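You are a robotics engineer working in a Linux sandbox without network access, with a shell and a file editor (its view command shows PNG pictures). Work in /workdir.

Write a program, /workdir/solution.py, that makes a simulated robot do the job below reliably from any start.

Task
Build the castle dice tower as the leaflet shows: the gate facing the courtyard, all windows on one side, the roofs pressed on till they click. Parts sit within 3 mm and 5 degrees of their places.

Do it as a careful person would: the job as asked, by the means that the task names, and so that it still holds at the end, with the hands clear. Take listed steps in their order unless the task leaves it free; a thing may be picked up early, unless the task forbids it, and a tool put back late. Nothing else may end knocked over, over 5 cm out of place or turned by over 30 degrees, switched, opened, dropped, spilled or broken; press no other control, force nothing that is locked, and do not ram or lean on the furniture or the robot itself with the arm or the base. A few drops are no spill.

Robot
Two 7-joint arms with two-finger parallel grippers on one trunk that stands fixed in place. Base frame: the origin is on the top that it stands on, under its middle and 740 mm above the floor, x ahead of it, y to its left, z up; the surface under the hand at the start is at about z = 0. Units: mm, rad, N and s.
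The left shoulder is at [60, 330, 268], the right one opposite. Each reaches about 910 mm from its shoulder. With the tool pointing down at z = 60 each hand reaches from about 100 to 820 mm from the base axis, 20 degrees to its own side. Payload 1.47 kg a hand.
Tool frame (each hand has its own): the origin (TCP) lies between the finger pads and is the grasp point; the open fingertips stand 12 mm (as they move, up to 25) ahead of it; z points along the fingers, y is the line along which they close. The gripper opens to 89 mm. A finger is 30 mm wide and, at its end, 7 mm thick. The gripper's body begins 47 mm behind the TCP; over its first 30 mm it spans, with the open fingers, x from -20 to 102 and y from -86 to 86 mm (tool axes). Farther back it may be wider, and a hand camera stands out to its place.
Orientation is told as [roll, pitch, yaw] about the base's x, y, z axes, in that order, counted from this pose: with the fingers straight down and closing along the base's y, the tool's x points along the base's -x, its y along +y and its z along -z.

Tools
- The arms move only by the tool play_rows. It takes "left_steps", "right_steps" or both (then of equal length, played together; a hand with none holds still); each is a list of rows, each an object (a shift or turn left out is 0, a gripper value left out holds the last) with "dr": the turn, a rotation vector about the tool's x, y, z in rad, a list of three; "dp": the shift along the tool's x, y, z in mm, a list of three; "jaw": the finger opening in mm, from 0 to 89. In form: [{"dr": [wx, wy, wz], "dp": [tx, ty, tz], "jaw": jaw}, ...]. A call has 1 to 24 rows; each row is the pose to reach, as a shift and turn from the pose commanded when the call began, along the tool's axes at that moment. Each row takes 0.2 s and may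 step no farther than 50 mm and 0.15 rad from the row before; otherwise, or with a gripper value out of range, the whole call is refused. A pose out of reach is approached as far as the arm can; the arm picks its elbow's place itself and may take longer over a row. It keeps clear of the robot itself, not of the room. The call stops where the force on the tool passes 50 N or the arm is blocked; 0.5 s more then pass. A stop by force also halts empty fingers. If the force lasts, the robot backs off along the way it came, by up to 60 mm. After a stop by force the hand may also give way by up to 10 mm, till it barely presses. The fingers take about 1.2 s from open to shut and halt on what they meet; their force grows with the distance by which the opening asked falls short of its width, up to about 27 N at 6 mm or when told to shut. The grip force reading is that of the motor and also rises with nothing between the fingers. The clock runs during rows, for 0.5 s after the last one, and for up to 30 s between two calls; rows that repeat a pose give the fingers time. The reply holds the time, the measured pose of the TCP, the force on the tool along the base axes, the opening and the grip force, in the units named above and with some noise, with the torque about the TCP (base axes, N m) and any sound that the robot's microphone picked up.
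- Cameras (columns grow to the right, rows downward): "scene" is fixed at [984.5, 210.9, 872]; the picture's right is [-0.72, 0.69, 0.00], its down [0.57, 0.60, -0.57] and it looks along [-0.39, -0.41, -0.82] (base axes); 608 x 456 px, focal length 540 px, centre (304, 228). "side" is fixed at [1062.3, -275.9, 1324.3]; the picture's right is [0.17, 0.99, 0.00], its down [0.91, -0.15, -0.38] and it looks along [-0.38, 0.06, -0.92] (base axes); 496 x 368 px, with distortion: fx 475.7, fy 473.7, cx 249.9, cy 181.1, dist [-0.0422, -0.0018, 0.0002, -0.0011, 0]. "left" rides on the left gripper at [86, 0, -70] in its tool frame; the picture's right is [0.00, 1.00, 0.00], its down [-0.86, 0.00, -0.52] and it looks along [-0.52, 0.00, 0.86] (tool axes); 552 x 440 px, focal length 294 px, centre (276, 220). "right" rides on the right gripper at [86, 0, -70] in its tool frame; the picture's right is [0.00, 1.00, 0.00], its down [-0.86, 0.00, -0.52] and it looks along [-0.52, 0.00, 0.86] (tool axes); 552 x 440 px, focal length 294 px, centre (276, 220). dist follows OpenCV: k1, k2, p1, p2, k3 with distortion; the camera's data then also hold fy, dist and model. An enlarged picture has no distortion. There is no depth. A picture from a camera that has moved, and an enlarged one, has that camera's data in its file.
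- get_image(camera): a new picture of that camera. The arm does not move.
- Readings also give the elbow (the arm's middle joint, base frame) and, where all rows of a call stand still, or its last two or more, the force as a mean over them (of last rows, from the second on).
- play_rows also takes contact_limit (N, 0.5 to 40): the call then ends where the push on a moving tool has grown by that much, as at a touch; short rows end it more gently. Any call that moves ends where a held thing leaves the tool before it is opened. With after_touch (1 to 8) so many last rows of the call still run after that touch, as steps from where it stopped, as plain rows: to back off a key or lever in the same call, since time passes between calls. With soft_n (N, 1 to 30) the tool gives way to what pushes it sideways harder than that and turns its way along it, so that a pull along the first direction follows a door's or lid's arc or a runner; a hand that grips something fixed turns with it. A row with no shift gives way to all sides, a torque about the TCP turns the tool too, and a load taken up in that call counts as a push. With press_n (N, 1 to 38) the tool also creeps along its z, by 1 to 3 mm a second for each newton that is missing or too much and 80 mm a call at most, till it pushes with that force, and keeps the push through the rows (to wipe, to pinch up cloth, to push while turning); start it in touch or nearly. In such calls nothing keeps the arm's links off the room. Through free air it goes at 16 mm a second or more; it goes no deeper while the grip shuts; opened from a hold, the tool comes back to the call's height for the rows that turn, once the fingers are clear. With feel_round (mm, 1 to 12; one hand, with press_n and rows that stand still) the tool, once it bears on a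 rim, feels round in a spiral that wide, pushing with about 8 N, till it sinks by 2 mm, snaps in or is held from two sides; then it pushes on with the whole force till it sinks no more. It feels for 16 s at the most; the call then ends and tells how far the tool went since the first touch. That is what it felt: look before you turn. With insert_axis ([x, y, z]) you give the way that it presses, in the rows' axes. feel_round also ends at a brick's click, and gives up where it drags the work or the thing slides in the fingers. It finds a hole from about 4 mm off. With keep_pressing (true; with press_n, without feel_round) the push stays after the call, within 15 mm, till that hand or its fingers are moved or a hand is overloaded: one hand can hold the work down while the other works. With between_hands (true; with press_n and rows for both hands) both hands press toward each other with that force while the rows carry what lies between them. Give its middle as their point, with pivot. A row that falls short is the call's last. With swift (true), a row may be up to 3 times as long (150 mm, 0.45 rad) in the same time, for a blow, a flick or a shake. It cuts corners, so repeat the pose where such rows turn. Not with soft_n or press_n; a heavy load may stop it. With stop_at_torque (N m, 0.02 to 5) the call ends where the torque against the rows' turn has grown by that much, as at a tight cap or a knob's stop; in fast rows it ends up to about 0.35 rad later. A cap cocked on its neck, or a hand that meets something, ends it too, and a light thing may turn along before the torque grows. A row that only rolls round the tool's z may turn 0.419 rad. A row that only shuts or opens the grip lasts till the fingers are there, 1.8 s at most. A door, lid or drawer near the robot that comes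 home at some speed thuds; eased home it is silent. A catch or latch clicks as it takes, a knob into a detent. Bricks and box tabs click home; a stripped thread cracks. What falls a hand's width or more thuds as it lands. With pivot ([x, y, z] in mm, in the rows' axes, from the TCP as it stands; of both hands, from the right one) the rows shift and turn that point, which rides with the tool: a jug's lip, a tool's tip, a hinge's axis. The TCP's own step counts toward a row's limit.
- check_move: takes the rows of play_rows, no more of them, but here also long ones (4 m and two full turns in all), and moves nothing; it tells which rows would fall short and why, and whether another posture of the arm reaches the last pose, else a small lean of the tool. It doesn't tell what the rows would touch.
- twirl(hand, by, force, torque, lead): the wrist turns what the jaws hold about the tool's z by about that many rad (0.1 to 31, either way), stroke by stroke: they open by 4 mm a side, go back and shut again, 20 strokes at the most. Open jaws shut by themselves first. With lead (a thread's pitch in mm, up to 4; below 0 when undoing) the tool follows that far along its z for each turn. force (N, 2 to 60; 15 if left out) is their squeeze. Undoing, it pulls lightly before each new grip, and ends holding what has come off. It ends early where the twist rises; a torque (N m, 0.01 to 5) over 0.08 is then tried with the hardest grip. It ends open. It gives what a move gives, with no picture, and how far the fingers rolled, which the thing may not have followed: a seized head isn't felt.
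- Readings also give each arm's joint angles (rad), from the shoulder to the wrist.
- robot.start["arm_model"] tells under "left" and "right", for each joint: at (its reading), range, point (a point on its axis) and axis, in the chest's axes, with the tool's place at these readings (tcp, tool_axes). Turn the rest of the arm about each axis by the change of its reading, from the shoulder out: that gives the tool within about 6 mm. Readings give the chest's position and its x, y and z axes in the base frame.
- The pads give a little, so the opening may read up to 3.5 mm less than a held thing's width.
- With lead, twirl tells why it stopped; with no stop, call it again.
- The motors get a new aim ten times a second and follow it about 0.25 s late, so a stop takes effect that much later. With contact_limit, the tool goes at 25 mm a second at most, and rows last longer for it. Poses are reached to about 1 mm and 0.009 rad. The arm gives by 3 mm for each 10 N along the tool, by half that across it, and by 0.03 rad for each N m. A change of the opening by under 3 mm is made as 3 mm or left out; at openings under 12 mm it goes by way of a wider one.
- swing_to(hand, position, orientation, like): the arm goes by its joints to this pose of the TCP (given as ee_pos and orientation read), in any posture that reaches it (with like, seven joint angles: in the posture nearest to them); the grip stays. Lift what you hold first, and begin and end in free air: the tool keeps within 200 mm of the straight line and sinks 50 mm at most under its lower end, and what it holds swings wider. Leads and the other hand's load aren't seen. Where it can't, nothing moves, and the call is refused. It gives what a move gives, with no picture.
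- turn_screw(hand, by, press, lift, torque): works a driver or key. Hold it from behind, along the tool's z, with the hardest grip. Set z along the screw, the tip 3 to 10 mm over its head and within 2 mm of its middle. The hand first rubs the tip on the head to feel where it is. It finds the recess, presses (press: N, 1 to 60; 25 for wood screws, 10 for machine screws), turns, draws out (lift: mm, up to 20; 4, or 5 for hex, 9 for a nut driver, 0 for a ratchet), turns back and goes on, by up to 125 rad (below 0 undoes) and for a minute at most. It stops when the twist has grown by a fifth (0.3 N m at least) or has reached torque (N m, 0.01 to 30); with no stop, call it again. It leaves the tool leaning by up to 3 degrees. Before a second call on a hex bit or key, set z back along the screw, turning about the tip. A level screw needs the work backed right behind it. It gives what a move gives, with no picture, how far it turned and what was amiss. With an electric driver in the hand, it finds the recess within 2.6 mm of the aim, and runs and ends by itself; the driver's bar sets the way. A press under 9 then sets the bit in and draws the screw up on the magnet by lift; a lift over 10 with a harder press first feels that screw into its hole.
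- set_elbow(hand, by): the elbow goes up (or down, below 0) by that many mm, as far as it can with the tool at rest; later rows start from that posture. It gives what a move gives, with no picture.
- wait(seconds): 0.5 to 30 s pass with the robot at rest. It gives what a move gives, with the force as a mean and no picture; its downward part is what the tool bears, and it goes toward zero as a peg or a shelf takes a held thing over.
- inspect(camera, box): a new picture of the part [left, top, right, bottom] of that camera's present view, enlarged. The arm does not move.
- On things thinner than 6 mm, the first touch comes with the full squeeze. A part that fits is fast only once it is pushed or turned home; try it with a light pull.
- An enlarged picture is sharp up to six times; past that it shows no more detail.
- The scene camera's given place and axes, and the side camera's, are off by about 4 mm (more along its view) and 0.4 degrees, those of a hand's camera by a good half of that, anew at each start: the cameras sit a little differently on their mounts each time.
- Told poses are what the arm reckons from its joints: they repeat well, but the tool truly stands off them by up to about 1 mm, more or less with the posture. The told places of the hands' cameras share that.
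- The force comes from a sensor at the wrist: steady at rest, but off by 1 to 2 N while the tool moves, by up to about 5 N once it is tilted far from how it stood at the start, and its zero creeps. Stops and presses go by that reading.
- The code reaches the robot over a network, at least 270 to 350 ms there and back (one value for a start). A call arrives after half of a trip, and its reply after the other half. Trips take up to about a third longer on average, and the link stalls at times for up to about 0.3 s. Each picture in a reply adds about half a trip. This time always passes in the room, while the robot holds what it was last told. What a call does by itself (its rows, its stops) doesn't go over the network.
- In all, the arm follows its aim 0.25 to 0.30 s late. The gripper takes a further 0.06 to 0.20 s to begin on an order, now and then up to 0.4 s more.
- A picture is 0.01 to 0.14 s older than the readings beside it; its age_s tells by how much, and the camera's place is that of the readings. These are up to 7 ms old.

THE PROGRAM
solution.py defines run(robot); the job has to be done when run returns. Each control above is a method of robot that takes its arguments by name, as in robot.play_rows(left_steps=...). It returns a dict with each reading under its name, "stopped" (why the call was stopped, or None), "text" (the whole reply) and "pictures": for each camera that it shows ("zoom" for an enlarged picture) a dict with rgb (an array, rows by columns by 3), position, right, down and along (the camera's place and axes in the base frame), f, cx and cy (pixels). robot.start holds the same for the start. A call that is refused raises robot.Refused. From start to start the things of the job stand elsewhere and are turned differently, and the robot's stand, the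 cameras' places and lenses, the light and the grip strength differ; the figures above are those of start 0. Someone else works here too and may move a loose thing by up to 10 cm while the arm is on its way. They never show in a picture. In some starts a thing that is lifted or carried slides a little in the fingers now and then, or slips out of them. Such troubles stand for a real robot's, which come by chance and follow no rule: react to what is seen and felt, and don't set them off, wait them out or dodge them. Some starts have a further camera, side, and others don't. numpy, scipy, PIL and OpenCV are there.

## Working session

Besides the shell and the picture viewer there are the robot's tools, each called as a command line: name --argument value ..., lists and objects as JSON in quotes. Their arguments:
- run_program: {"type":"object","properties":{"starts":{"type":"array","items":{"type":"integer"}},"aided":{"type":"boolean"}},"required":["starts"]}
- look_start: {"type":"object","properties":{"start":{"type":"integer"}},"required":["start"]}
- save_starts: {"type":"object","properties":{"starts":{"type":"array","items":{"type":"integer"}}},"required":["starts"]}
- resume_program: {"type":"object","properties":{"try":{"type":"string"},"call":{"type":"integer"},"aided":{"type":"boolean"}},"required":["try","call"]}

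Start 0 reads:
t: 0.0
left_ee_pos: [384.0, 76.6, 297.1]
left_orientation: [0.0, 0.0, 0.0]
left_wrist_force: [0.0, 0.0, 0.0]
left_moment: [0.0, 0.0, 0.0]
left_opening: 88.9
left_gripper_force: 0.1
left_joint angles: [0.693, -0.229, -0.026, 2.084, -0.007, 1.286, -2.473]
left_elbow: [49.0, 341.0, 565.1]
right_ee_pos: [351.5, -172.2, 329.8]
right_orientation: [0.0, 0.0, -0.002]
right_wrist_force: [0.0, 0.0, 0.0]
right_moment: [0.0, 0.0, 0.0]
right_opening: 88.9
right_gripper_force: 0.1
right_joint angles: [1.07, -0.564, -0.426, 2.211, -0.223, 1.456, -2.412]
right_elbow: [23.2, -442.0, 541.0]
chest position: [0.0, 0.1, 268.1]
chest axes: [[1.0, -0.0004, 0.0], [0.0004, 1.0, 0.0], [0.0, 0.0, 1.0]]
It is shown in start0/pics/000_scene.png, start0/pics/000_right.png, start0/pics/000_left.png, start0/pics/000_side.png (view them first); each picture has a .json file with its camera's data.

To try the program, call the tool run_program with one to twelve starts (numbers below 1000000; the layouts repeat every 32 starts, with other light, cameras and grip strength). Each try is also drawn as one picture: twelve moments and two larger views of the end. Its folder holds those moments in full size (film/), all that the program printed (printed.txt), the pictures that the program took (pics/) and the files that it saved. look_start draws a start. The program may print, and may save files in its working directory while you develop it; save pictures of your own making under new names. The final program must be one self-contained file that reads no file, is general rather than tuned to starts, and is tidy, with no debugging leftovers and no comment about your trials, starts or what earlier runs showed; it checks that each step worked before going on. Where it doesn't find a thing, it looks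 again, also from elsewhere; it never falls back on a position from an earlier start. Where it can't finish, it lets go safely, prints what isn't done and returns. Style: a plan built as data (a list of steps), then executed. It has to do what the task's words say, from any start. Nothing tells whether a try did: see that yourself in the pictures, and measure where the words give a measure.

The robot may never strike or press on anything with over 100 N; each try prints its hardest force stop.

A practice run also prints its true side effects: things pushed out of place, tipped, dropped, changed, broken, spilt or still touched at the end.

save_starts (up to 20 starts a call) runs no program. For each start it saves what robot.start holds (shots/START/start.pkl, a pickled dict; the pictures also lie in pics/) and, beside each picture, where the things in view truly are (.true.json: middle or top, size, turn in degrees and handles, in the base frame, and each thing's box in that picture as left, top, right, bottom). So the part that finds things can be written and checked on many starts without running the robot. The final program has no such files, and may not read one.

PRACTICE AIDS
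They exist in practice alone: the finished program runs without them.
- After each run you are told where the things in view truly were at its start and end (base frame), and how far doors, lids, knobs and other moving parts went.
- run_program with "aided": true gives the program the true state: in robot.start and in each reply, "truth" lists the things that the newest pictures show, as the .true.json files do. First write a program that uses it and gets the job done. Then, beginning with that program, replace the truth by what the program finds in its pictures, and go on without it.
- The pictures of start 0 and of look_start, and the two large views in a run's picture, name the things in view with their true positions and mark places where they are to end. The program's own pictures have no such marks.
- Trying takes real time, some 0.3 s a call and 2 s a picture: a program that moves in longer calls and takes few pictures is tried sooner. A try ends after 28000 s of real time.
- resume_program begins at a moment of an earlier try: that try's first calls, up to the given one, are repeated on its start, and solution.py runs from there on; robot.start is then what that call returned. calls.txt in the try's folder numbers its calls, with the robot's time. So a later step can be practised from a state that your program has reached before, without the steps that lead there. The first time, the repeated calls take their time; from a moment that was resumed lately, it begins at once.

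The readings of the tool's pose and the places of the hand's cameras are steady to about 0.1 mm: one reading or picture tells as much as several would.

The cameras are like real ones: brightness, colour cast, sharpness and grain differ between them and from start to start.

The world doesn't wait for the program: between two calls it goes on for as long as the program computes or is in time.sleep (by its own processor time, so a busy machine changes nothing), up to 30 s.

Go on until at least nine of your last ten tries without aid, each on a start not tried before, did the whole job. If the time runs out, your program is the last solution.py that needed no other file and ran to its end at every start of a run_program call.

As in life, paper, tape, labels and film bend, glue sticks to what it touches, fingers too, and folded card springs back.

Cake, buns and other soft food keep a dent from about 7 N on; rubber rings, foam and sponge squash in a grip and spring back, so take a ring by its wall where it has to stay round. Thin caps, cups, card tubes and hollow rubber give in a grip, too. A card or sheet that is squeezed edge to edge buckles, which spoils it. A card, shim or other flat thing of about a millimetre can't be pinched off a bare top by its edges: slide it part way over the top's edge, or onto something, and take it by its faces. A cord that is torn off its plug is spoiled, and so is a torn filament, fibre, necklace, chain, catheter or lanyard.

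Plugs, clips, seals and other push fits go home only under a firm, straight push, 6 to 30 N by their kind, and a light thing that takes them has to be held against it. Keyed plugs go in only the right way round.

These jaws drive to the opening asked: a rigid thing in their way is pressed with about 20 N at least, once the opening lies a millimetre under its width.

```bash
cd /workdir; ls -laR . | head -50; cat start0/pics/*.json; nproc; free -g; python3 -V; pip list 2>/dev/null
```

```text
.:
total 16
drwxr-xr-x  4 agent agent 4096 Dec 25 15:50 .
drwxr-xr-x 22 root  root  4096 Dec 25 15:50 ..
drwxr-xr-x  2 agent agent 4096 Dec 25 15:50 pics
drwxr-xr-x  3 agent agent 4096 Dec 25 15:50 start0

./pics:
total 8
drwxr-xr-x 2 agent agent 4096 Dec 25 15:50 .
drwxr-xr-x 4 agent agent 4096 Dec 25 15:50 ..

./start0:
total 12
drwxr-xr-x 3 agent agent 4096 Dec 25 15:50 .
drwxr-xr-x 4 agent agent 4096 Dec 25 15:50 ..
drwxr-xr-x 2 agent agent 4096 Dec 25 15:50 pics

./start0/pics:
total 1488
drwxr-xr-x 2 agent agent   4096 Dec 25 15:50 .
drwxr-xr-x 3 agent agent   4096 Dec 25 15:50 ..
-rw-r--r-- 1 agent agent    192 Jan  1  1970 000_left.json
-rw-r--r-- 1 agent agent 330439 Jan  1  1970 000_left.png
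-rw-r--r-- 1 agent agent    191 Jan  1  1970 000_right.json
-rw-r--r-- 1 agent agent 376045 Jan  1  1970 000_right.png
-rw-r--r-- 1 agent agent    195 Jan  1  1970 000_scene.json
-rw-r--r-- 1 agent agent 509329 Jan  1  1970 000_scene.png
-rw-r--r-- 1 agent agent    277 Jan  1  1970 000_side.json
-rw-r--r-- 1 agent agent 278232 Jan  1  1970 000_side.png
{"position": [297.6, 76.1, 367.1], "right": [0.0016, 1.0, -0.001], "down": [0.8553, -0.0008, 0.5181], "along": [0.5181, -0.0016, -0.8553], "f": 294.1, "cx": 276.0, "cy": 220.0, "age_s": 0.019}{"position": [266.4, -172.4, 400.5], "right": [0.0017, 1.0, -0.001], "down": [0.856, -0.001, 0.5169], "along": [0.5169, -0.0017, -0.856], "f": 294.1, "cx": 276.0, "cy": 220.0, "age_s": 0.046}{"position": [984.5, 210.9, 872.0], "right": [-0.7244, 0.6894, 0.0], "down": [0.5669, 0.5956, -0.5692], "along": [-0.3924, -0.4123, -0.8222], "f": 540.0, "cx": 304.0, "cy": 228.0, "age_s": 0.078}{"position": [1062.3, -275.9, 1324.3], "right": [0.1655, 0.9862, 0.0], "down": [0.9115, -0.1529, -0.3819], "along": [-0.3766, 0.0632, -0.9242], "f": 475.7, "cx": 249.9, "cy": 181.1, "fy": 473.7, "dist": [-0.0422, -0.0018, 0.0002, -0.0011, 0], "model": "radial", "age_s": 0.085}2
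               total        used        free      shared  buff/cache   available
Mem:               3           0           3           0           0           3
Swap:              0           0           0
Python 3.13.15
```

View /workdir/start0/pics/000_scene.png

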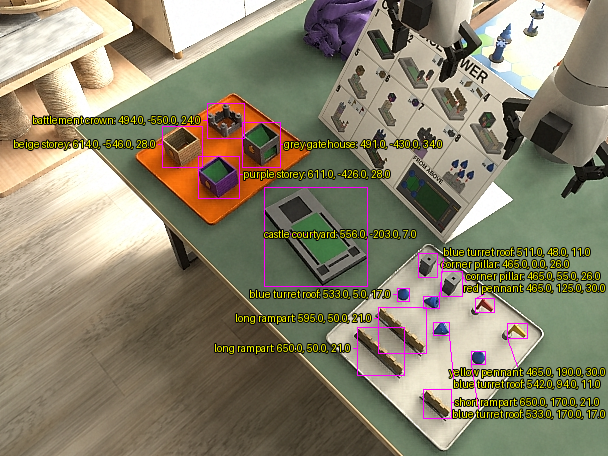

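View /workdir/start0/pics/000_right.png

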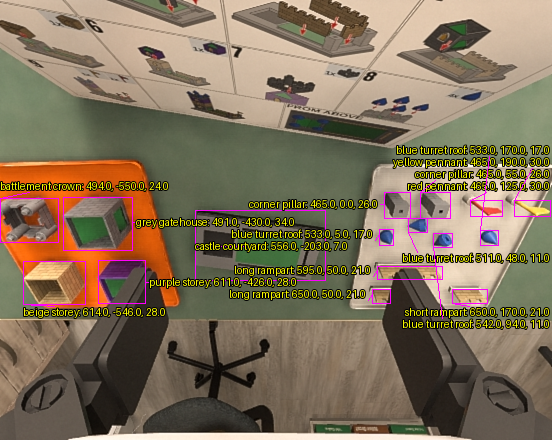

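View /workdir/start0/pics/000_left.png

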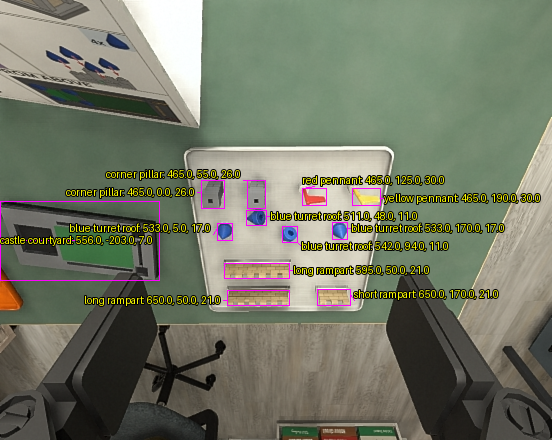

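View /workdir/start0/pics/000_side.png

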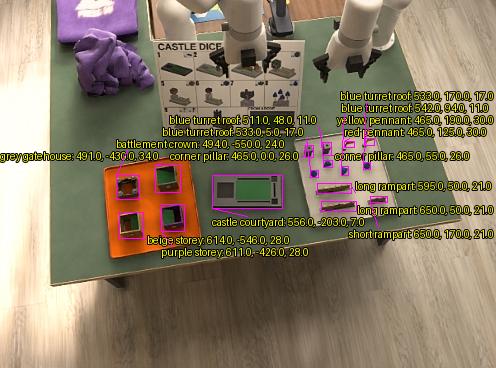

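save_starts --starts '[0,1,2,3,4,5,6,7,8,9,10,11,12,13,14,15]'

```text
shots/0: start.pkl, pics/000_scene.true.json, pics/000_right.true.json, pics/000_left.true.json, pics/000_side.true.json
shots/1: start.pkl, pics/000_scene.true.json, pics/000_right.true.json, pics/000_left.true.json, pics/000_side.true.json
shots/2: start.pkl, pics/000_scene.true.json, pics/000_right.true.json, pics/000_left.true.json, pics/000_side.true.json
shots/3: start.pkl, pics/000_scene.true.json, pics/000_right.true.json, pics/000_left.true.json, pics/000_side.true.json
shots/4: start.pkl, pics/000_scene.true.json, pics/000_right.true.json, pics/000_left.true.json, pics/000_side.true.json
shots/5: start.pkl, pics/000_scene.true.json, pics/000_right.true.json, pics/000_left.true.json, pics/000_side.true.json
shots/6: start.pkl, pics/000_scene.true.json, pics/000_right.true.json, pics/000_left.true.json, pics/000_side.true.json
shots/7: start.pkl, pics/000_scene.true.json, pics/000_right.true.json, pics/000_left.true.json, pics/000_side.true.json
shots/8: start.pkl, pics/000_scene.true.json, pics/000_right.true.json, pics/000_left.true.json, pics/000_side.true.json
shots/9: start.pkl, pics/000_scene.true.json, pics/000_right.true.json, pics/000_left.true.json, pics/000_side.true.json
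shots/10: start.pkl, pics/000_scene.true.json, pics/000_right.true.json, pics/000_left.true.json, pics/000_side.true.json
shots/11: start.pkl, pics/000_scene.true.json, pics/000_right.true.json, pics/000_left.true.json, pics/000_side.true.json
shots/12: start.pkl, pics/000_scene.true.json, pics/000_right.true.json, pics/000_left.true.json, pics/000_side.true.json
shots/13: start.pkl, pics/000_scene.true.json, pics/000_right.true.json, pics/000_left.true.json, pics/000_side.true.json
shots/14: start.pkl, pics/000_scene.true.json, pics/000_right.true.json, pics/000_left.true.json, pics/000_side.true.json
shots/15: start.pkl, pics/000_scene.true.json, pics/000_right.true.json, pics/000_left.true.json, pics/000_side.true.json
```

look_start --start 1

```text
t: 0.0
left_ee_pos: [462.1, 267.8, 240.6]
left_orientation: [-0.001, -0.002, 0.002]
left_wrist_force: [0.0, 0.0, 0.0]
left_moment: [0.0, 0.0, 0.0]
left_opening: 88.7
left_gripper_force: 0.1
left_joint angles: [1.56, -0.702, -1.148, 2.192, -0.648, 1.337, -2.447]
left_elbow: [106.2, 503.0, 506.0]
right_ee_pos: [372.2, -122.5, 343.1]
right_orientation: [0.0, 0.0, 0.0]
right_wrist_force: [0.0, 0.0, 0.0]
right_moment: [0.0, 0.0, 0.0]
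right_opening: 88.7
right_gripper_force: 0.0
right_joint angles: [0.995, -0.374, -0.33, 2.059, -0.12, 1.438, -2.44]
right_elbow: [41.2, -389.9, 559.1]
chest position: [-0.0, 0.0, 268.0]
chest axes: [[1.0, 0.0002, 0.0], [-0.0002, 1.0, 0.0], [0.0, 0.0, 1.0]]
pictures: runs/002_start1/pics/000_scene.png, runs/002_start1/pics/000_right.png, runs/002_start1/pics/000_left.png, runs/002_start1/pics/000_side.png
```

```bash
cd /workdir; cat shots/0/pics/000_scene.true.json; echo; python3 -c "
import pickle
d=pickle.load(open('shots/0/start.pkl','rb'))
for k,v in d.items():
    if k=='pictures':
        for c,p in v.items(): print(c,{a:(b if a!='rgb' else b.shape) for a,b in p.items()})
    else: print(k,repr(v))
"; python3 -c "import cv2,scipy,numpy,PIL;print(cv2.__version__,scipy.__version__,numpy.__version__,PIL.__version__)"; python3 -c "import matplotlib" ; python3 -c "import torch"; which gcc g++
```

```text
{"time_s": 0.0, "things": [{"name": "castle courtyard", "centre": [556.0, -203.0, 7.0], "size": [204.0, 104.0, 14.0], "yaw": 81.0, "tilt": 0, "foot_top_z": [0.0, 14.0], "box": [264, 187, 367, 286]}, {"name": "grey gatehouse", "centre": [491.0, -430.0, 34.0], "size": [56.0, 56.0, 60.0], "yaw": 92.0, "tilt": 0, "foot_top_z": [4.0, 64.0], "box": [242, 122, 280, 167]}, {"name": "beige storey", "centre": [614.0, -546.0, 28.0], "size": [56.0, 56.0, 48.0], "yaw": 92.0, "tilt": 0, "foot_top_z": [4.0, 52.0], "box": [162, 126, 202, 167]}, {"name": "purple storey", "centre": [611.0, -426.0, 28.0], "size": [56.0, 56.0, 48.0], "yaw": 92.0, "tilt": 0, "foot_top_z": [4.0, 52.0], "box": [198, 156, 239, 198]}, {"name": "battlement crown", "centre": [494.0, -550.0, 24.0], "size": [60.0, 60.0, 40.0], "yaw": 92.0, "tilt": 0, "foot_top_z": [4.0, 44.0], "box": [207, 103, 244, 138]}, {"name":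 "long rampart", "centre": [650.0, 50.0, 21.0], "size": [96.0, 5.0, 34.0], "yaw": 90.0, "tilt": 0, "foot_top_z": [4.0, 38.0], "box": [357, 327, 404, 375]}, {"name": "long rampart", "centre": [595.0, 50.0, 21.0], "size": [96.0, 5.0, 34.0], "yaw": 90.0, "tilt": 0, "foot_top_z": [4.0, 38.0], "box": [378, 307, 426, 353]}, {"name": "short rampart", "centre": [650.0, 170.0, 21.0], "size": [5.0, 46.0, 34.0], "yaw": 180.0, "tilt": 0, "foot_top_z": [4.0, 38.0], "box": [423, 389, 451, 418]}, {"name": "corner pillar", "centre": [465.0, 0.0, 26.0], "size": [20.0, 20.0, 44.0], "yaw": 90.0, "tilt": 0, "foot_top_z": [4.0, 48.0], "box": [418, 253, 437, 277]}, {"name": "red pennant", "centre": [465.0, 125.0, 30.0], "size": [24.0, 5.0, 52.0], "yaw": 90.0, "tilt": 2, "foot_top_z": [3.0, 56.0], "box": [475, 298, 494, 312]}, {"name": "corner pillar", "centre": [465.0, 55.0, 26.0], "size": [20.0, 20.0, 44.0], "yaw": 90.0, "tilt": 0, "foot_top_z": [4.0, 48.0], "box": [441, 271, 462, 296]}, {"name": "yellow pennant", "centre": [465.0, 190.0, 30.0], "size": [24.0, 5.0, 52.0], "yaw": 90.0, "tilt": 2, "foot_top_z": [3.0, 56.0], "box": [507, 323, 527, 338]}, {"name": "blue turret roof", "centre": [533.0, 5.0, 17.0], "size": [21.0, 21.0, 26.0], "yaw": 90.0, "tilt": 0, "foot_top_z": [4.0, 30.0], "box": [397, 288, 409, 301]}, {"name": "blue turret roof", "centre": [511.0, 48.0, 11.0], "size": [21.0, 21.0, 26.0], "yaw": -99.0, "tilt": 117, "foot_top_z": [-6.0, 28.0], "box": [423, 296, 439, 308]}, {"name": "blue turret roof", "centre": [542.0, 94.0, 11.0], "size": [21.0, 21.0, 26.0], "yaw": -59.0, "tilt": 117, "foot_top_z": [-6.0, 28.0], "box": [433, 322, 449, 335]}, {"name": "blue turret roof", "centre": [533.0, 170.0, 17.0], "size": [21.0, 21.0, 26.0], "yaw": 90.0, "tilt": 0, "foot_top_z": [4.0, 30.0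], "box": [471, 351, 485, 364]}]}
stopped None
text 't: 0.0\nleft_ee_pos: [384.0, 76.6, 297.1]\nleft_orientation: [0.0, 0.0, 0.0]\nleft_wrist_force: [0.0, 0.0, 0.0]\nleft_moment: [0.0, 0.0, 0.0]\nleft_opening: 88.9\nleft_gripper_force: 0.1\nleft_joint angles: [0.693, -0.229, -0.026, 2.084, -0.007, 1.286, -2.473]\nleft_elbow: [49.0, 341.0, 565.1]\nright_ee_pos: [351.5, -172.2, 329.8]\nright_orientation: [0.0, 0.0, -0.002]\nright_wrist_force: [0.0, 0.0, 0.0]\nright_moment: [0.0, 0.0, 0.0]\nright_opening: 88.9\nright_gripper_force: 0.1\nright_joint angles: [1.07, -0.564, -0.426, 2.211, -0.223, 1.456, -2.412]\nright_elbow: [23.2, -442.0, 541.0]\nchest position: [0.0, 0.1, 268.1]\nchest axes: [[1.0, -0.0004, 0.0], [0.0004, 1.0, 0.0], [0.0, 0.0, 1.0]]'
t 0.0
left_ee_pos [384.0, 76.6, 297.1]
left_orientation [0.0, 0.0, 0.0]
left_wrist_force [0.0, 0.0, 0.0]
left_moment [0.0, 0.0, 0.0]
left_opening 88.9
left_gripper_force 0.1
left_joint angles [0.693, -0.229, -0.026, 2.084, -0.007, 1.286, -2.473]
left_elbow [49.0, 341.0, 565.1]
right_ee_pos [351.5, -172.2, 329.8]
right_orientation [0.0, 0.0, -0.002]
right_wrist_force [0.0, 0.0, 0.0]
right_moment [0.0, 0.0, 0.0]
right_opening 88.9
right_gripper_force 0.1
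right_joint angles [1.07, -0.564, -0.426, 2.211, -0.223, 1.456, -2.412]
right_elbow [23.2, -442.0, 541.0]
chest position [0.0, 0.1, 268.1]
chest axes [[1.0, -0.0004, 0.0], [0.0004, 1.0, 0.0], [0.0, 0.0, 1.0]]
scene {'position': array([984.5, 210.9, 872. ]), 'right': array([-0.7244,  0.6894,  0.    ]), 'down': array([ 0.5669,  0.5956, -0.5692]), 'along': array([-0.3924, -0.4123, -0.8222]), 'f': 540.0, 'cx': 304.0, 'cy': 228.0, 'age_s': 0.078, 'rgb': (456, 608, 3)}
right {'position': array([ 266.4, -172.4,  400.5]), 'right': array([ 0.0017,  1.    , -0.001 ]), 'down': array([ 0.856 , -0.001 ,  0.5169]), 'along': array([ 0.5169, -0.0017, -0.856 ]), 'f': 294.1, 'cx': 276.0, 'cy': 220.0, 'age_s': 0.046, 'rgb': (440, 552, 3)}
left {'position': array([297.6,  76.1, 367.1]), 'right': array([ 0.0016,  1.    , -0.001 ]), 'down': array([ 8.553e-01, -8.000e-04,  5.181e-01]), 'along': array([ 0.5181, -0.0016, -0.8553]), 'f': 294.1, 'cx': 276.0, 'cy': 220.0, 'age_s': 0.019, 'rgb': (440, 552, 3)}
side {'position': array([1062.3, -275.9, 1324.3]), 'right': array([0.1655, 0.9862, 0.    ]), 'down': array([ 0.9115, -0.1529, -0.3819]), 'along': array([-0.3766,  0.0632, -0.9242]), 'f': 475.7, 'cx': 249.9, 'cy': 181.1, 'fy': 473.7, 'dist': array([-0.0422, -0.0018,  0.0002, -0.0011,  0.    ]), 'model': 'radial', 'age_s': 0.085, 'rgb': (368, 496, 3)}
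arm_model {'left': {'at': [0.6929, -0.22934, -0.02635, 2.08375, -0.00646, 1.28631, -2.47296], 'range': [[-3.05433, 3.05433], [-2.02458, 2.05949], [-3.05433, 3.05433], [-0.05236, 3.15905], [-3.05433, 3.05433], [-1.65806, 3.10669], [-3.05433, 3.05433]], 'point': [[60.0, 330.0, 0.0], [60.0, 330.0, 0.0], [8.7, 372.5, 285.4], [49.0, 341.0, 297.3], [324.2, 124.0, 275.8], [324.2, 124.0, 275.8], [383.9, 76.8, 178.9]], 'axis': [[0.0, 0.0, -1.0], [0.6387, 0.7694, 0.0], [0.1749, -0.1452, -0.9738], [0.6188, 0.7856, -0.006], [-0.7531, 0.5954, 0.2799], [0.6202, 0.7844, 0.0002], [-0.0008, 0.0003, 1.0]], 'slides': [False, False, False, False, False, False, False], 'tcp': [384.0, 76.8, 29.1], 'tool_axes': [[-1.0, 0.0003, -0.0008], [0.0003, 1.0, -0.0003], [0.0008, -0.0003, -1.0]]}, 'right': {'at': [1.06919, -0.56304, -0.42656, 2.21151, -0.2241, 1.45526, -2.41222], 'range': [[-3.05433, 3.05433], [-2.02458, 2.05949], [-3.05433, 3.05433], [-0.05236, 3.15905], [-3.05433, 3.05433], [-1.65806, 3.10669], [-3.05433, 3.05433]], 'point': [[60.0, -330.0, 0.0], [60.0, -330.0, 0.0], [-15.2, -467.1, 247.8], [23.3, -442.1, 273.3], [295.1, -222.6, 308.6], [295.1, -222.6, 308.6], [351.7, -172.1, 211.6]], 'axis': [[0.0, 0.0, 1.0], [-0.8768, 0.4809, 0.0], [-0.2567, -0.468, 0.8456], [-0.6299, 0.7446, 0.2209], [0.7411, 0.6613, -0.116], [-0.6658, 0.7461, 0.0002], [-0.0006, -0.0003, -1.0]], 'slides': [False, False, False, False, False, False, False], 'tcp': [351.6, -172.1, 61.8], 'tool_axes': [[-1.0, 0.0007, 0.0006], [0.0007, 1.0, -0.0003], [-0.0006, -0.0003, -1.0]]}}
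4.12.0 1.16.1 2.3.5 12.3.0Traceback (most recent call last):
  File "<string>", line 1, in <module>
    import matplotlib
ModuleNotFoundError: No module named 'matplotlib'
Traceback (most recent call last):
  File "<string>", line 1, in <module>
    import torch
ModuleNotFoundError: No module named 'torch'
which: no gcc in (/usr/local/sbin:/usr/local/bin:/usr/sbin:/usr/bin:/sbin:/bin)
which: no g++ in (/usr/local/sbin:/usr/local/bin:/usr/sbin:/usr/bin:/sbin:/bin)
```

View /workdir/runs/002_start1/pics/000_scene.png

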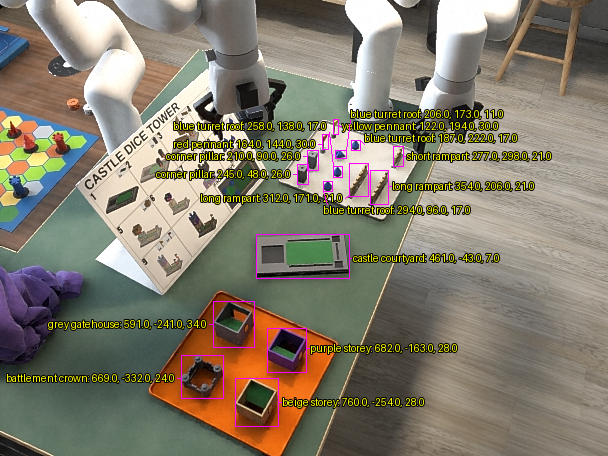

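save_starts --starts '[16,17,18,19,20,21,22,23,24,25,26,27,28,29,30,31]'

```text
shots/16: start.pkl, pics/000_scene.true.json, pics/000_right.true.json, pics/000_left.true.json, pics/000_side.true.json
shots/17: start.pkl, pics/000_scene.true.json, pics/000_right.true.json, pics/000_left.true.json, pics/000_side.true.json
shots/18: start.pkl, pics/000_scene.true.json, pics/000_right.true.json, pics/000_left.true.json, pics/000_side.true.json
shots/19: start.pkl, pics/000_scene.true.json, pics/000_right.true.json, pics/000_left.true.json, pics/000_side.true.json
shots/20: start.pkl, pics/000_scene.true.json, pics/000_right.true.json, pics/000_left.true.json, pics/000_side.true.json
shots/21: start.pkl, pics/000_scene.true.json, pics/000_right.true.json, pics/000_left.true.json, pics/000_side.true.json
shots/22: start.pkl, pics/000_scene.true.json, pics/000_right.true.json, pics/000_left.true.json, pics/000_side.true.json
shots/23: start.pkl, pics/000_scene.true.json, pics/000_right.true.json, pics/000_left.true.json, pics/000_side.true.json
shots/24: start.pkl, pics/000_scene.true.json, pics/000_right.true.json, pics/000_left.true.json, pics/000_side.true.json
shots/25: start.pkl, pics/000_scene.true.json, pics/000_right.true.json, pics/000_left.true.json, pics/000_side.true.json
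shots/26: start.pkl, pics/000_scene.true.json, pics/000_right.true.json, pics/000_left.true.json, pics/000_side.true.json
shots/27: start.pkl, pics/000_scene.true.json, pics/000_right.true.json, pics/000_left.true.json, pics/000_side.true.json
shots/28: start.pkl, pics/000_scene.true.json, pics/000_right.true.json, pics/000_left.true.json, pics/000_side.true.json
shots/29: start.pkl, pics/000_scene.true.json, pics/000_right.true.json, pics/000_left.true.json, pics/000_side.true.json
shots/30: start.pkl, pics/000_scene.true.json, pics/000_right.true.json, pics/000_left.true.json, pics/000_side.true.json
shots/31: start.pkl, pics/000_scene.true.json, pics/000_right.true.json, pics/000_left.true.json, pics/000_side.true.json
```

```bash
cd /workdir; mkdir -p tmp; cat > tmp/mont.py <<'E'
import pickle,cv2,numpy as np
for g in range(4):
    ims=[]
    for s in range(g*8,g*8+8):
        d=pickle.load(open(f'shots/{s}/start.pkl','rb'))
        im=d['pictures']['scene']['rgb'][...,::-1].copy()
        print(s,im.shape,list(d['pictures']),d['pictures']['scene']['position'],d['pictures']['scene']['f'],d['left_ee_pos'],d['right_ee_pos'],d['chest position'],d['pictures']['left']['f'])
        im=cv2.resize(im,(608,456))
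        cv2.putText(im,str(s),(5,25),0,1,(0,0,255),2)
        ims.append(im)
    ims.append(ims[0]*0)
    cv2.imwrite(f'tmp/m{g}.png',np.vstack([np.hstack(ims[i*3:i*3+3]) for i in range(3)]))
E
python3 tmp/mont.py
```

```text
0 (456, 608, 3) ['scene', 'right', 'left', 'side'] [984.5 210.9 872. ] 540.0 [384.0, 76.6, 297.1] [351.5, -172.2, 329.8] [0.0, 0.1, 268.1] 294.1
1 (456, 608, 3) ['scene', 'right', 'left', 'side'] [1233.8 -357.7 1108.3] 613.5 [462.1, 267.8, 240.6] [372.2, -122.5, 343.1] [-0.0, 0.0, 268.0] 294.1
2 (456, 608, 3) ['scene', 'right', 'left', 'side'] [1142.7 -764.6  632.6] 591.6 [428.6, 174.2, 251.1] [380.2, -263.8, 323.1] [-0.1, -0.1, 268.0] 294.1
3 (456, 608, 3) ['scene', 'right', 'left', 'side'] [1204.7  299.9  632.9] 536.3 [381.3, 89.7, 309.4] [411.8, -212.4, 320.3] [-0.1, 0.1, 267.9] 294.1
4 (456, 608, 3) ['scene', 'right', 'left', 'side'] [ 991.8 -616.8  856.3] 514.3 [445.0, 128.7, 279.5] [377.0, -268.0, 334.2] [0.1, -0.0, 268.0] 294.1
5 (456, 608, 3) ['scene', 'right', 'left', 'side'] [1049.8  463.  1139.7] 626.4 [371.2, 125.6, 345.4] [583.2, -285.6, 241.5] [0.1, -0.0, 267.8] 294.1
6 (456, 608, 3) ['scene', 'right', 'left', 'side'] [837.4 460.7 761.7] 479.7 [381.4, 89.5, 290.2] [411.1, -212.6, 296.5] [0.2, -0.1, 267.9] 294.1
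7 (456, 608, 3) ['scene', 'right', 'left', 'side'] [1305.1  478.4  950.8] 626.4 [383.7, 80.4, 305.1] [391.4, -247.3, 329.9] [-0.0, 0.0, 267.8] 294.1
8 (456, 608, 3) ['scene', 'right', 'left', 'side'] [1007.5 -838.   630.1] 538.0 [433.5, 162.7, 250.1] [412.2, -208.3, 264.2] [-0.0, 0.1, 267.9] 294.1
9 (456, 608, 3) ['scene', 'right', 'left', 'side'] [1089.9 -819.9  606.1] 570.0 [434.0, 160.2, 264.9] [497.7, -325.8, 260.0] [0.1, 0.0, 268.0] 294.1
10 (456, 608, 3) ['scene', 'right', 'left', 'side'] [1184.9 -750.9 1143.5] 626.4 [442.1, 137.3, 277.9] [487.4, -273.9, 246.7] [0.1, 0.1, 267.9] 294.1
11 (456, 608, 3) ['scene', 'right', 'left', 'side'] [1010.6 -829.1  650.6] 531.4 [437.2, 151.8, 243.6] [495.1, -322.0, 274.6] [-0.1, 0.0, 267.8] 294.1
12 (456, 608, 3) ['scene', 'right', 'left', 'side'] [1027.4  473.5  610.4] 538.5 [373.5, 118.1, 324.7] [444.8, -209.5, 268.9] [0.2, -0.0, 268.1] 294.1
13 (456, 608, 3) ['scene', 'right', 'left', 'side'] [682.  502.6 744.3] 483.3 [435.1, 156.1, 294.3] [403.8, -226.2, 331.4] [0.0, -0.1, 268.0] 294.1
14 (456, 608, 3) ['scene', 'right', 'left', 'side'] [1379.4 -390.2  903.3] 626.4 [414.7, 204.1, 257.0] [380.9, -93.3, 299.1] [0.1, 0.2, 268.0] 294.1
15 (456, 608, 3) ['scene', 'right', 'left', 'side'] [1128.3 -689.5  747.2] 550.5 [383.8, 79.9, 319.4] [422.7, -189.7, 272.8] [0.1, 0.1, 268.0] 294.1
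16 (456, 608, 3) ['scene', 'right', 'left', 'side'] [944.3 490.5 639.7] 517.0 [379.3, 96.2, 341.5] [382.9, -261.0, 348.5] [0.1, 0.1, 268.2] 294.1
17 (456, 608, 3) ['scene', 'right', 'left', 'side'] [1155.2  708.9 1294.4] 615.6 [385.1, 564.2, 295.7] [411.2, -212.6, 320.2] [-0.2, -0.0, 268.0] 294.1
18 (456, 608, 3) ['scene', 'right', 'left', 'side'] [864.9 271.2 892.5] 505.4 [383.6, 79.3, 321.3] [385.8, -254.8, 321.8] [0.2, 0.1, 268.1] 294.1
19 (456, 608, 3) ['scene', 'right', 'left', 'side'] [552.1 766.7 599.8] 532.7 [379.7, 265.0, 342.4] [384.1, -78.1, 338.9] [0.0, -0.1, 268.1] 294.1
20 (456, 608, 3) ['scene', 'right', 'left', 'side'] [918.2 345.3 827.6] 513.1 [432.7, 162.4, 273.6] [396.1, -238.3, 312.5] [0.0, -0.1, 267.9] 294.1
21 (456, 608, 3) ['scene', 'right', 'left', 'side'] [1142.6  380.   611.8] 526.7 [433.9, 161.6, 294.8] [393.0, -244.0, 327.7] [-0.1, 0.1, 268.1] 294.1
22 (456, 608, 3) ['scene', 'right', 'left', 'side'] [914.7 308.4 850. ] 513.8 [380.8, 93.2, 296.8] [411.5, -212.1, 280.0] [-0.1, -0.0, 268.0] 294.1
23 (456, 608, 3) ['scene', 'right', 'left', 'side'] [1061.3  389.4  674.8] 533.7 [376.4, 107.6, 300.5] [381.0, -262.7, 301.5] [-0.0, -0.0, 267.9] 294.1
24 (456, 608, 3) ['scene', 'right', 'left', 'side'] [1036.5  440.2  648.9] 564.0 [448.5, 113.9, 245.4] [424.5, -184.6, 256.9] [-0.0, 0.1, 268.2] 294.1
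25 (456, 608, 3) ['scene', 'right', 'left', 'side'] [1373.1 -263.8  916.5] 626.4 [389.9, 301.6, 330.1] [448.3, -113.6, 263.5] [0.1, -0.2, 267.8] 294.1
26 (456, 608, 3) ['scene', 'right', 'left', 'side'] [1020.8 -753.4  702.3] 514.3 [384.2, 75.2, 339.8] [407.9, -219.0, 293.9] [-0.0, -0.2, 267.9] 294.1
27 (456, 608, 3) ['scene', 'right', 'left', 'side'] [1056.7 -716.4  710.3] 541.7 [426.8, 179.4, 283.3] [422.3, -190.2, 312.3] [-0.1, 0.1, 267.9] 294.1
28 (456, 608, 3) ['scene', 'right', 'left', 'side'] [1110.6 -152.1  751.5] 493.3 [373.7, 273.2, 340.2] [455.9, -79.2, 241.5] [0.1, -0.0, 268.0] 294.1
29 (456, 608, 3) ['scene', 'right', 'left', 'side'] [1125.4  411.9  607.9] 545.6 [378.4, 101.0, 345.7] [397.1, -237.5, 308.8] [-0.1, 0.0, 267.9] 294.1
30 (456, 608, 3) ['scene', 'right', 'left', 'side'] [ 951.9 -851.3  663.5] 504.2 [449.3, 111.1, 271.3] [437.1, -227.7, 346.3] [-0.1, 0.0, 268.0] 294.1
31 (456, 608, 3) ['scene', 'right', 'left', 'side'] [1253.2  648.4  813.3] 626.4 [383.9, 79.5, 304.5] [397.1, -237.3, 267.8] [0.1, -0.1, 267.9] 294.1
```

View /workdir/tmp/m0.png

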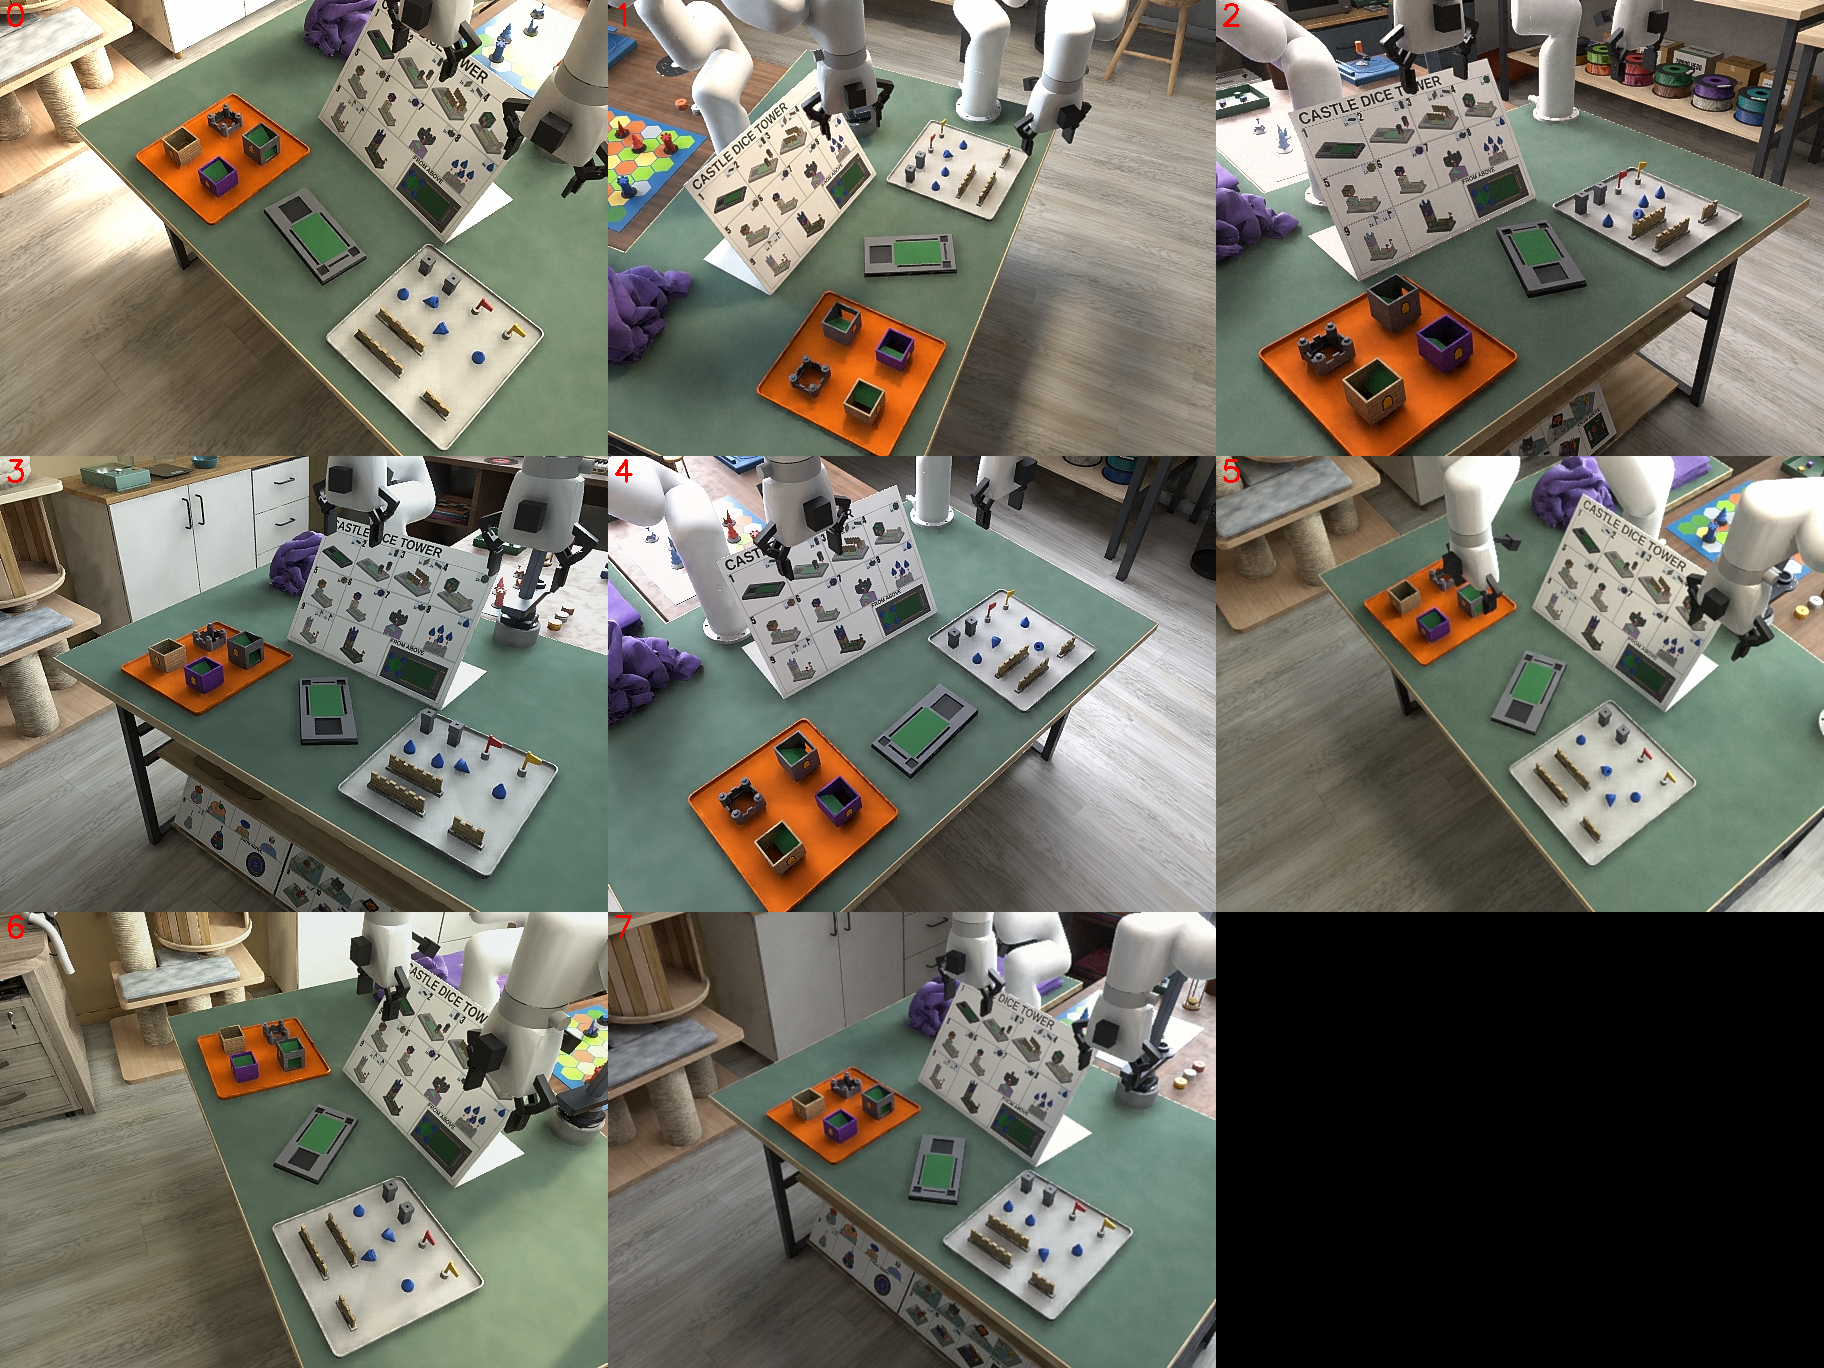

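View /workdir/tmp/m2.png

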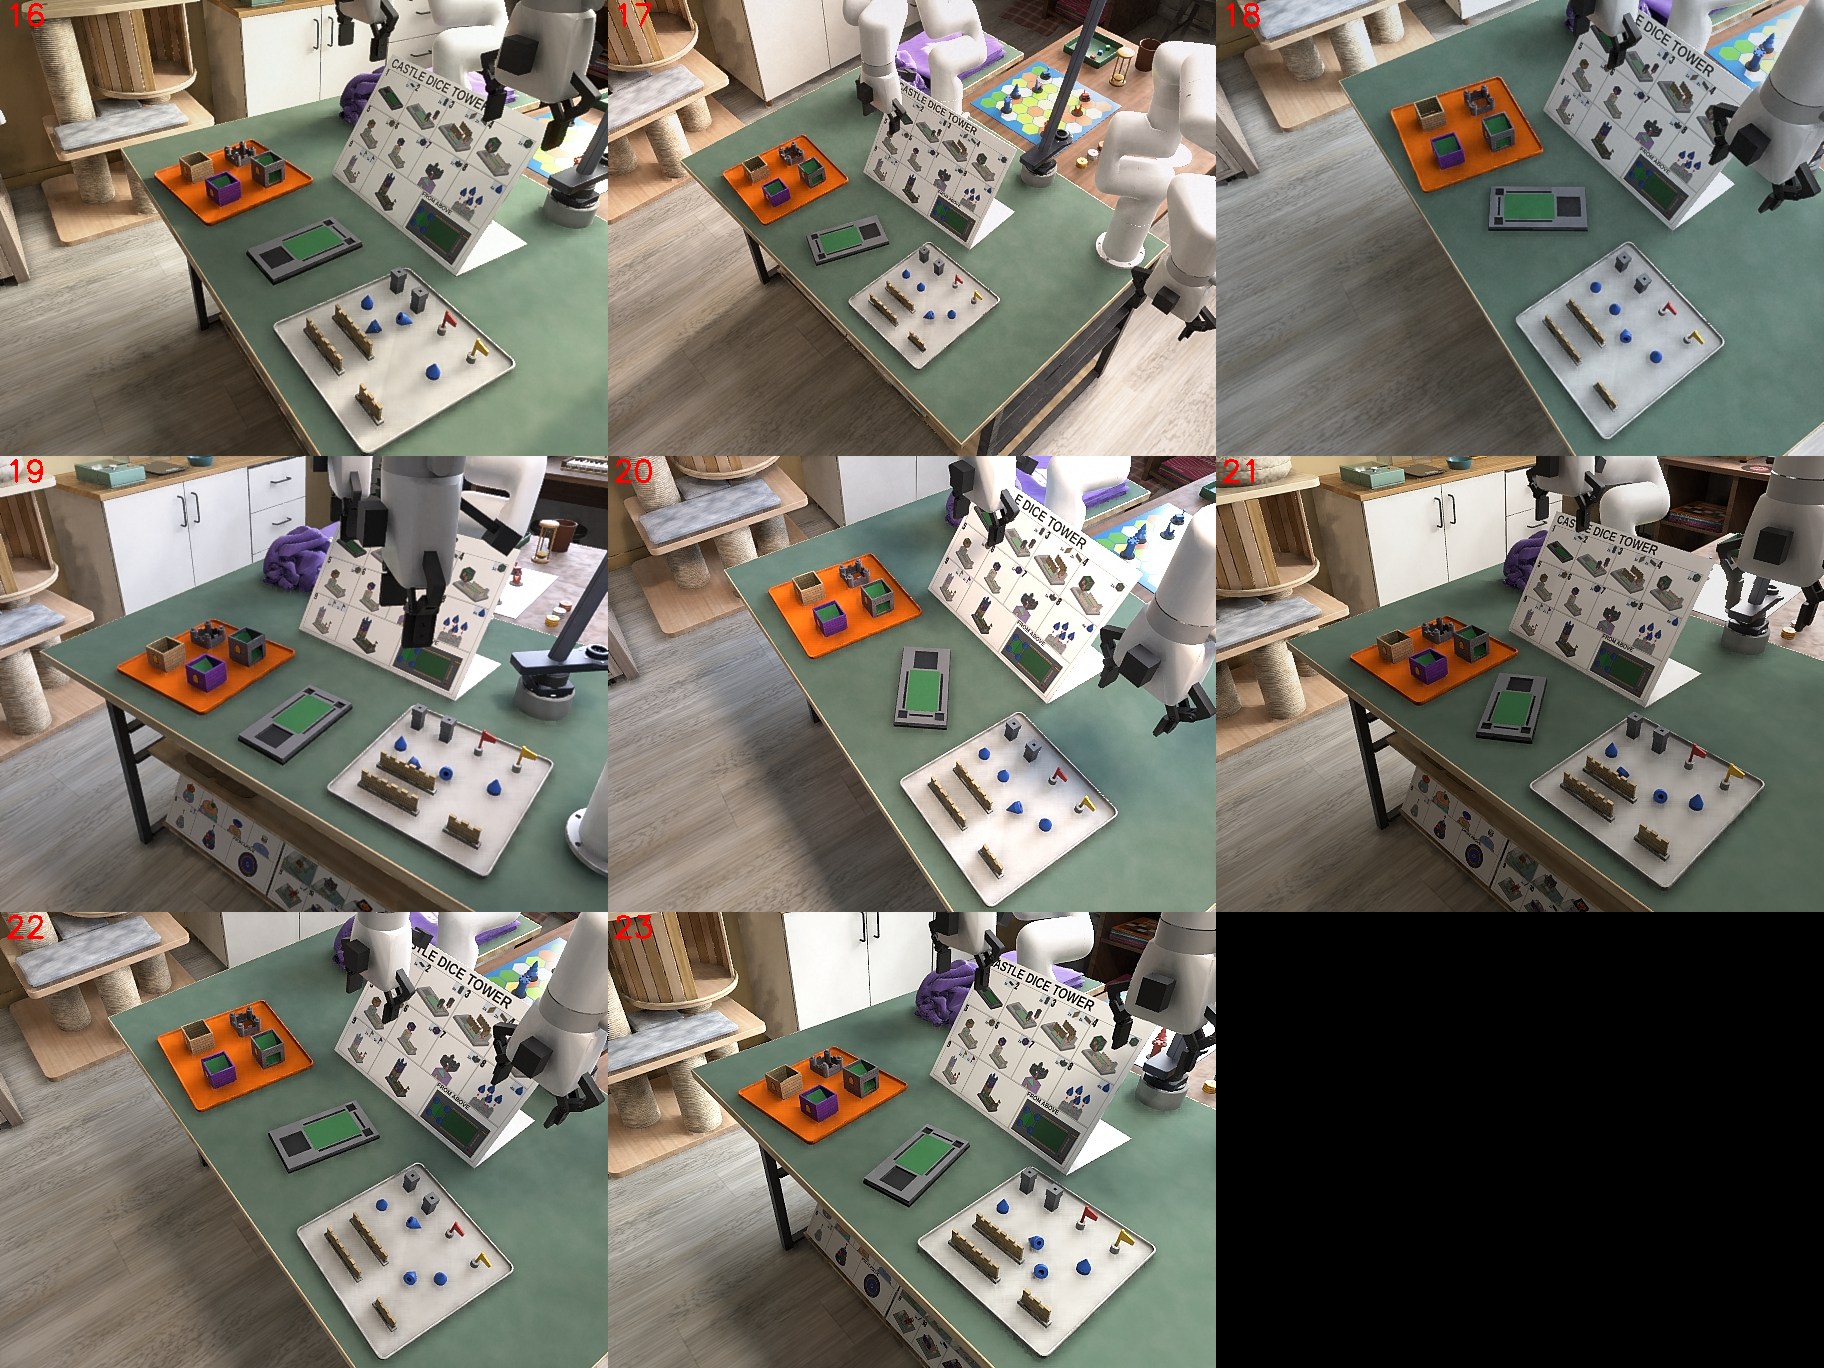

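```bash
cd /workdir; cat > tmp/lay.py <<'E'
import json,glob,numpy as np
for s in range(32):
    T=[]
    for f in glob.glob(f'shots/{s}/pics/*.true.json'):
        for t in json.load(open(f))['things']:
            if not any(u['name']==t['name'] and u['centre']==t['centre'] for u in T): T.append(t)
    c=[t for t in T if t['name']=='castle courtyard'][0]
    g=[t for t in T if 'gate' in t['name']][0]
    r=[t for t in T if 'short' in t['name']][0]
    print(s,len(T),'court',c['centre'][:2],c['yaw'],'gate',g['centre'][:2],g['yaw'],'short',r['centre'][:2],r['yaw'],'roofs',[t['tilt'] for t in T if 'roof' in t['name']], sorted(set(t['name'] for t in T if 'storey' in t['name'] or 'roof' in t['name'] or 'penn' in t['name'])) if s<3 else len(set(t['name'] for t in T)))
E
python3 tmp/lay.py
```

```text
0 16 court [556.0, -203.0] 81.0 gate [491.0, -430.0] 92.0 short [650.0, 170.0] 180.0 roofs [0, 117, 117, 0] ['beige storey', 'blue turret roof', 'purple storey', 'red pennant', 'yellow pennant']
1 16 court [461.0, -43.0] 71.0 gate [591.0, -241.0] 131.0 short [277.0, 298.0] -140.0 roofs [0, 0, 117, 0] ['beige storey', 'blue turret roof', 'purple storey', 'red pennant', 'yellow pennant']
2 16 court [519.0, -167.0] 155.0 gate [491.0, -446.0] 94.0 short [650.0, 170.0] 180.0 roofs [0, 117, 0, 0] ['beige storey', 'blue turret roof', 'purple storey', 'red pennant', 'yellow pennant']
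3 16 court [520.0, -181.0] -140.0 gate [488.0, -425.0] 88.0 short [647.0, 168.0] 178.0 roofs [0, 0, 117, 0] 11
4 16 court [587.0, -203.0] -86.0 gate [485.0, -433.0] 90.0 short [650.0, 170.0] 180.0 roofs [0, 117, 117, 0] 11
5 16 court [538.0, -162.0] -150.0 gate [493.0, -444.0] 93.0 short [650.0, 170.0] 180.0 roofs [0, 117, 117, 0] 11
6 16 court [539.0, -176.0] -140.0 gate [495.0, -447.0] 88.0 short [649.0, 192.0] -177.0 roofs [0, 117, 117, 0] 11
7 16 court [542.0, -180.0] 35.0 gate [495.0, -421.0] 89.0 short [650.0, 170.0] 180.0 roofs [0, 0, 117, 0] 11
8 16 court [573.0, -191.0] -123.0 gate [492.0, -432.0] 92.0 short [650.0, 170.0] 180.0 roofs [0, 117, 0, 0] 11
9 16 court [516.0, -173.0] -164.0 gate [490.0, -448.0] 93.0 short [642.0, 180.0] -177.0 roofs [0, 0, 117, 0] 11
10 16 court [544.0, -186.0] -162.0 gate [492.0, -460.0] 96.0 short [661.0, 179.0] 178.0 roofs [0, 117, 117, 0] 11
11 16 court [568.0, -177.0] -110.0 gate [498.0, -434.0] 94.0 short [650.0, 170.0] 180.0 roofs [0, 117, 117, 0] 11
12 16 court [523.0, -178.0] 33.0 gate [492.0, -432.0] 90.0 short [656.0, 172.0] 179.0 roofs [0, 0, 117, 0] 11
13 16 court [538.0, -188.0] 60.0 gate [500.0, -438.0] 95.0 short [666.0, 170.0] 176.0 roofs [0, 0, 117, 0] 11
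14 16 court [444.0, -89.0] 51.0 gate [565.0, -225.0] 135.0 short [269.0, 297.0] -135.0 roofs [0, 117, 117, 0] 11
15 16 court [545.0, -169.0] -141.0 gate [489.0, -470.0] 97.0 short [650.0, 170.0] 180.0 roofs [0, 0, 117, 0] 11
16 16 court [546.0, -180.0] -178.0 gate [490.0, -442.0] 98.0 short [650.0, 170.0] 180.0 roofs [0, 117, 117, 0] 11
17 16 court [569.0, -191.0] -22.0 gate [499.0, -437.0] 85.0 short [650.0, 170.0] 180.0 roofs [0, 0, 117, 0] 11
18 16 court [534.0, -201.0] -33.0 gate [509.0, -402.0] 82.0 short [648.0, 180.0] -177.0 roofs [0, 0, 117, 0] 11
19 16 court [470.0, 9.0] -135.0 gate [554.0, -223.0] 136.0 short [269.0, 297.0] -135.0 roofs [0, 117, 117, 0] 11
20 16 court [534.0, -193.0] 52.0 gate [492.0, -446.0] 87.0 short [650.0, 170.0] 180.0 roofs [0, 0, 117, 0] 11
21 16 court [556.0, -209.0] 34.0 gate [484.0, -413.0] 90.0 short [663.0, 169.0] 177.0 roofs [0, 117, 117, 0] 11
22 16 court [522.0, -186.0] 170.0 gate [497.0, -435.0] 84.0 short [657.0, 165.0] 177.0 roofs [0, 117, 117, 0] 11
23 16 court [555.0, -177.0] -166.0 gate [489.0, -446.0] 96.0 short [642.0, 172.0] 180.0 roofs [0, 117, 117, 0] 11
24 16 court [536.0, -184.0] -26.0 gate [511.0, -387.0] 82.0 short [663.0, 173.0] 174.0 roofs [0, 117, 0, 0] 11
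25 16 court [472.0, 5.0] 5.0 gate [586.0, -239.0] 133.0 short [276.0, 304.0] -137.0 roofs [0, 117, 117, 0] 11
26 16 court [535.0, -202.0] -92.0 gate [485.0, -412.0] 94.0 short [642.0, 181.0] -180.0 roofs [0, 0, 117, 0] 11
27 16 court [529.0, -181.0] -100.0 gate [485.0, -409.0] 93.0 short [665.0, 165.0] 172.0 roofs [0, 117, 117, 0] 11
28 16 court [463.0, -55.0] -143.0 gate [554.0, -224.0] 136.0 short [269.0, 297.0] -135.0 roofs [0, 117, 117, 0] 11
29 16 court [550.0, -233.0] -11.0 gate [498.0, -443.0] 89.0 short [651.0, 168.0] 176.0 roofs [0, 117, 0, 0] 11
30 16 court [567.0, -179.0] 111.0 gate [493.0, -443.0] 97.0 short [650.0, 170.0] 180.0 roofs [0, 0, 117, 0] 11
31 16 court [568.0, -194.0] 102.0 gate [497.0, -447.0] 85.0 short [651.0, 184.0] -177.0 roofs [0, 117, 117, 0] 11
```

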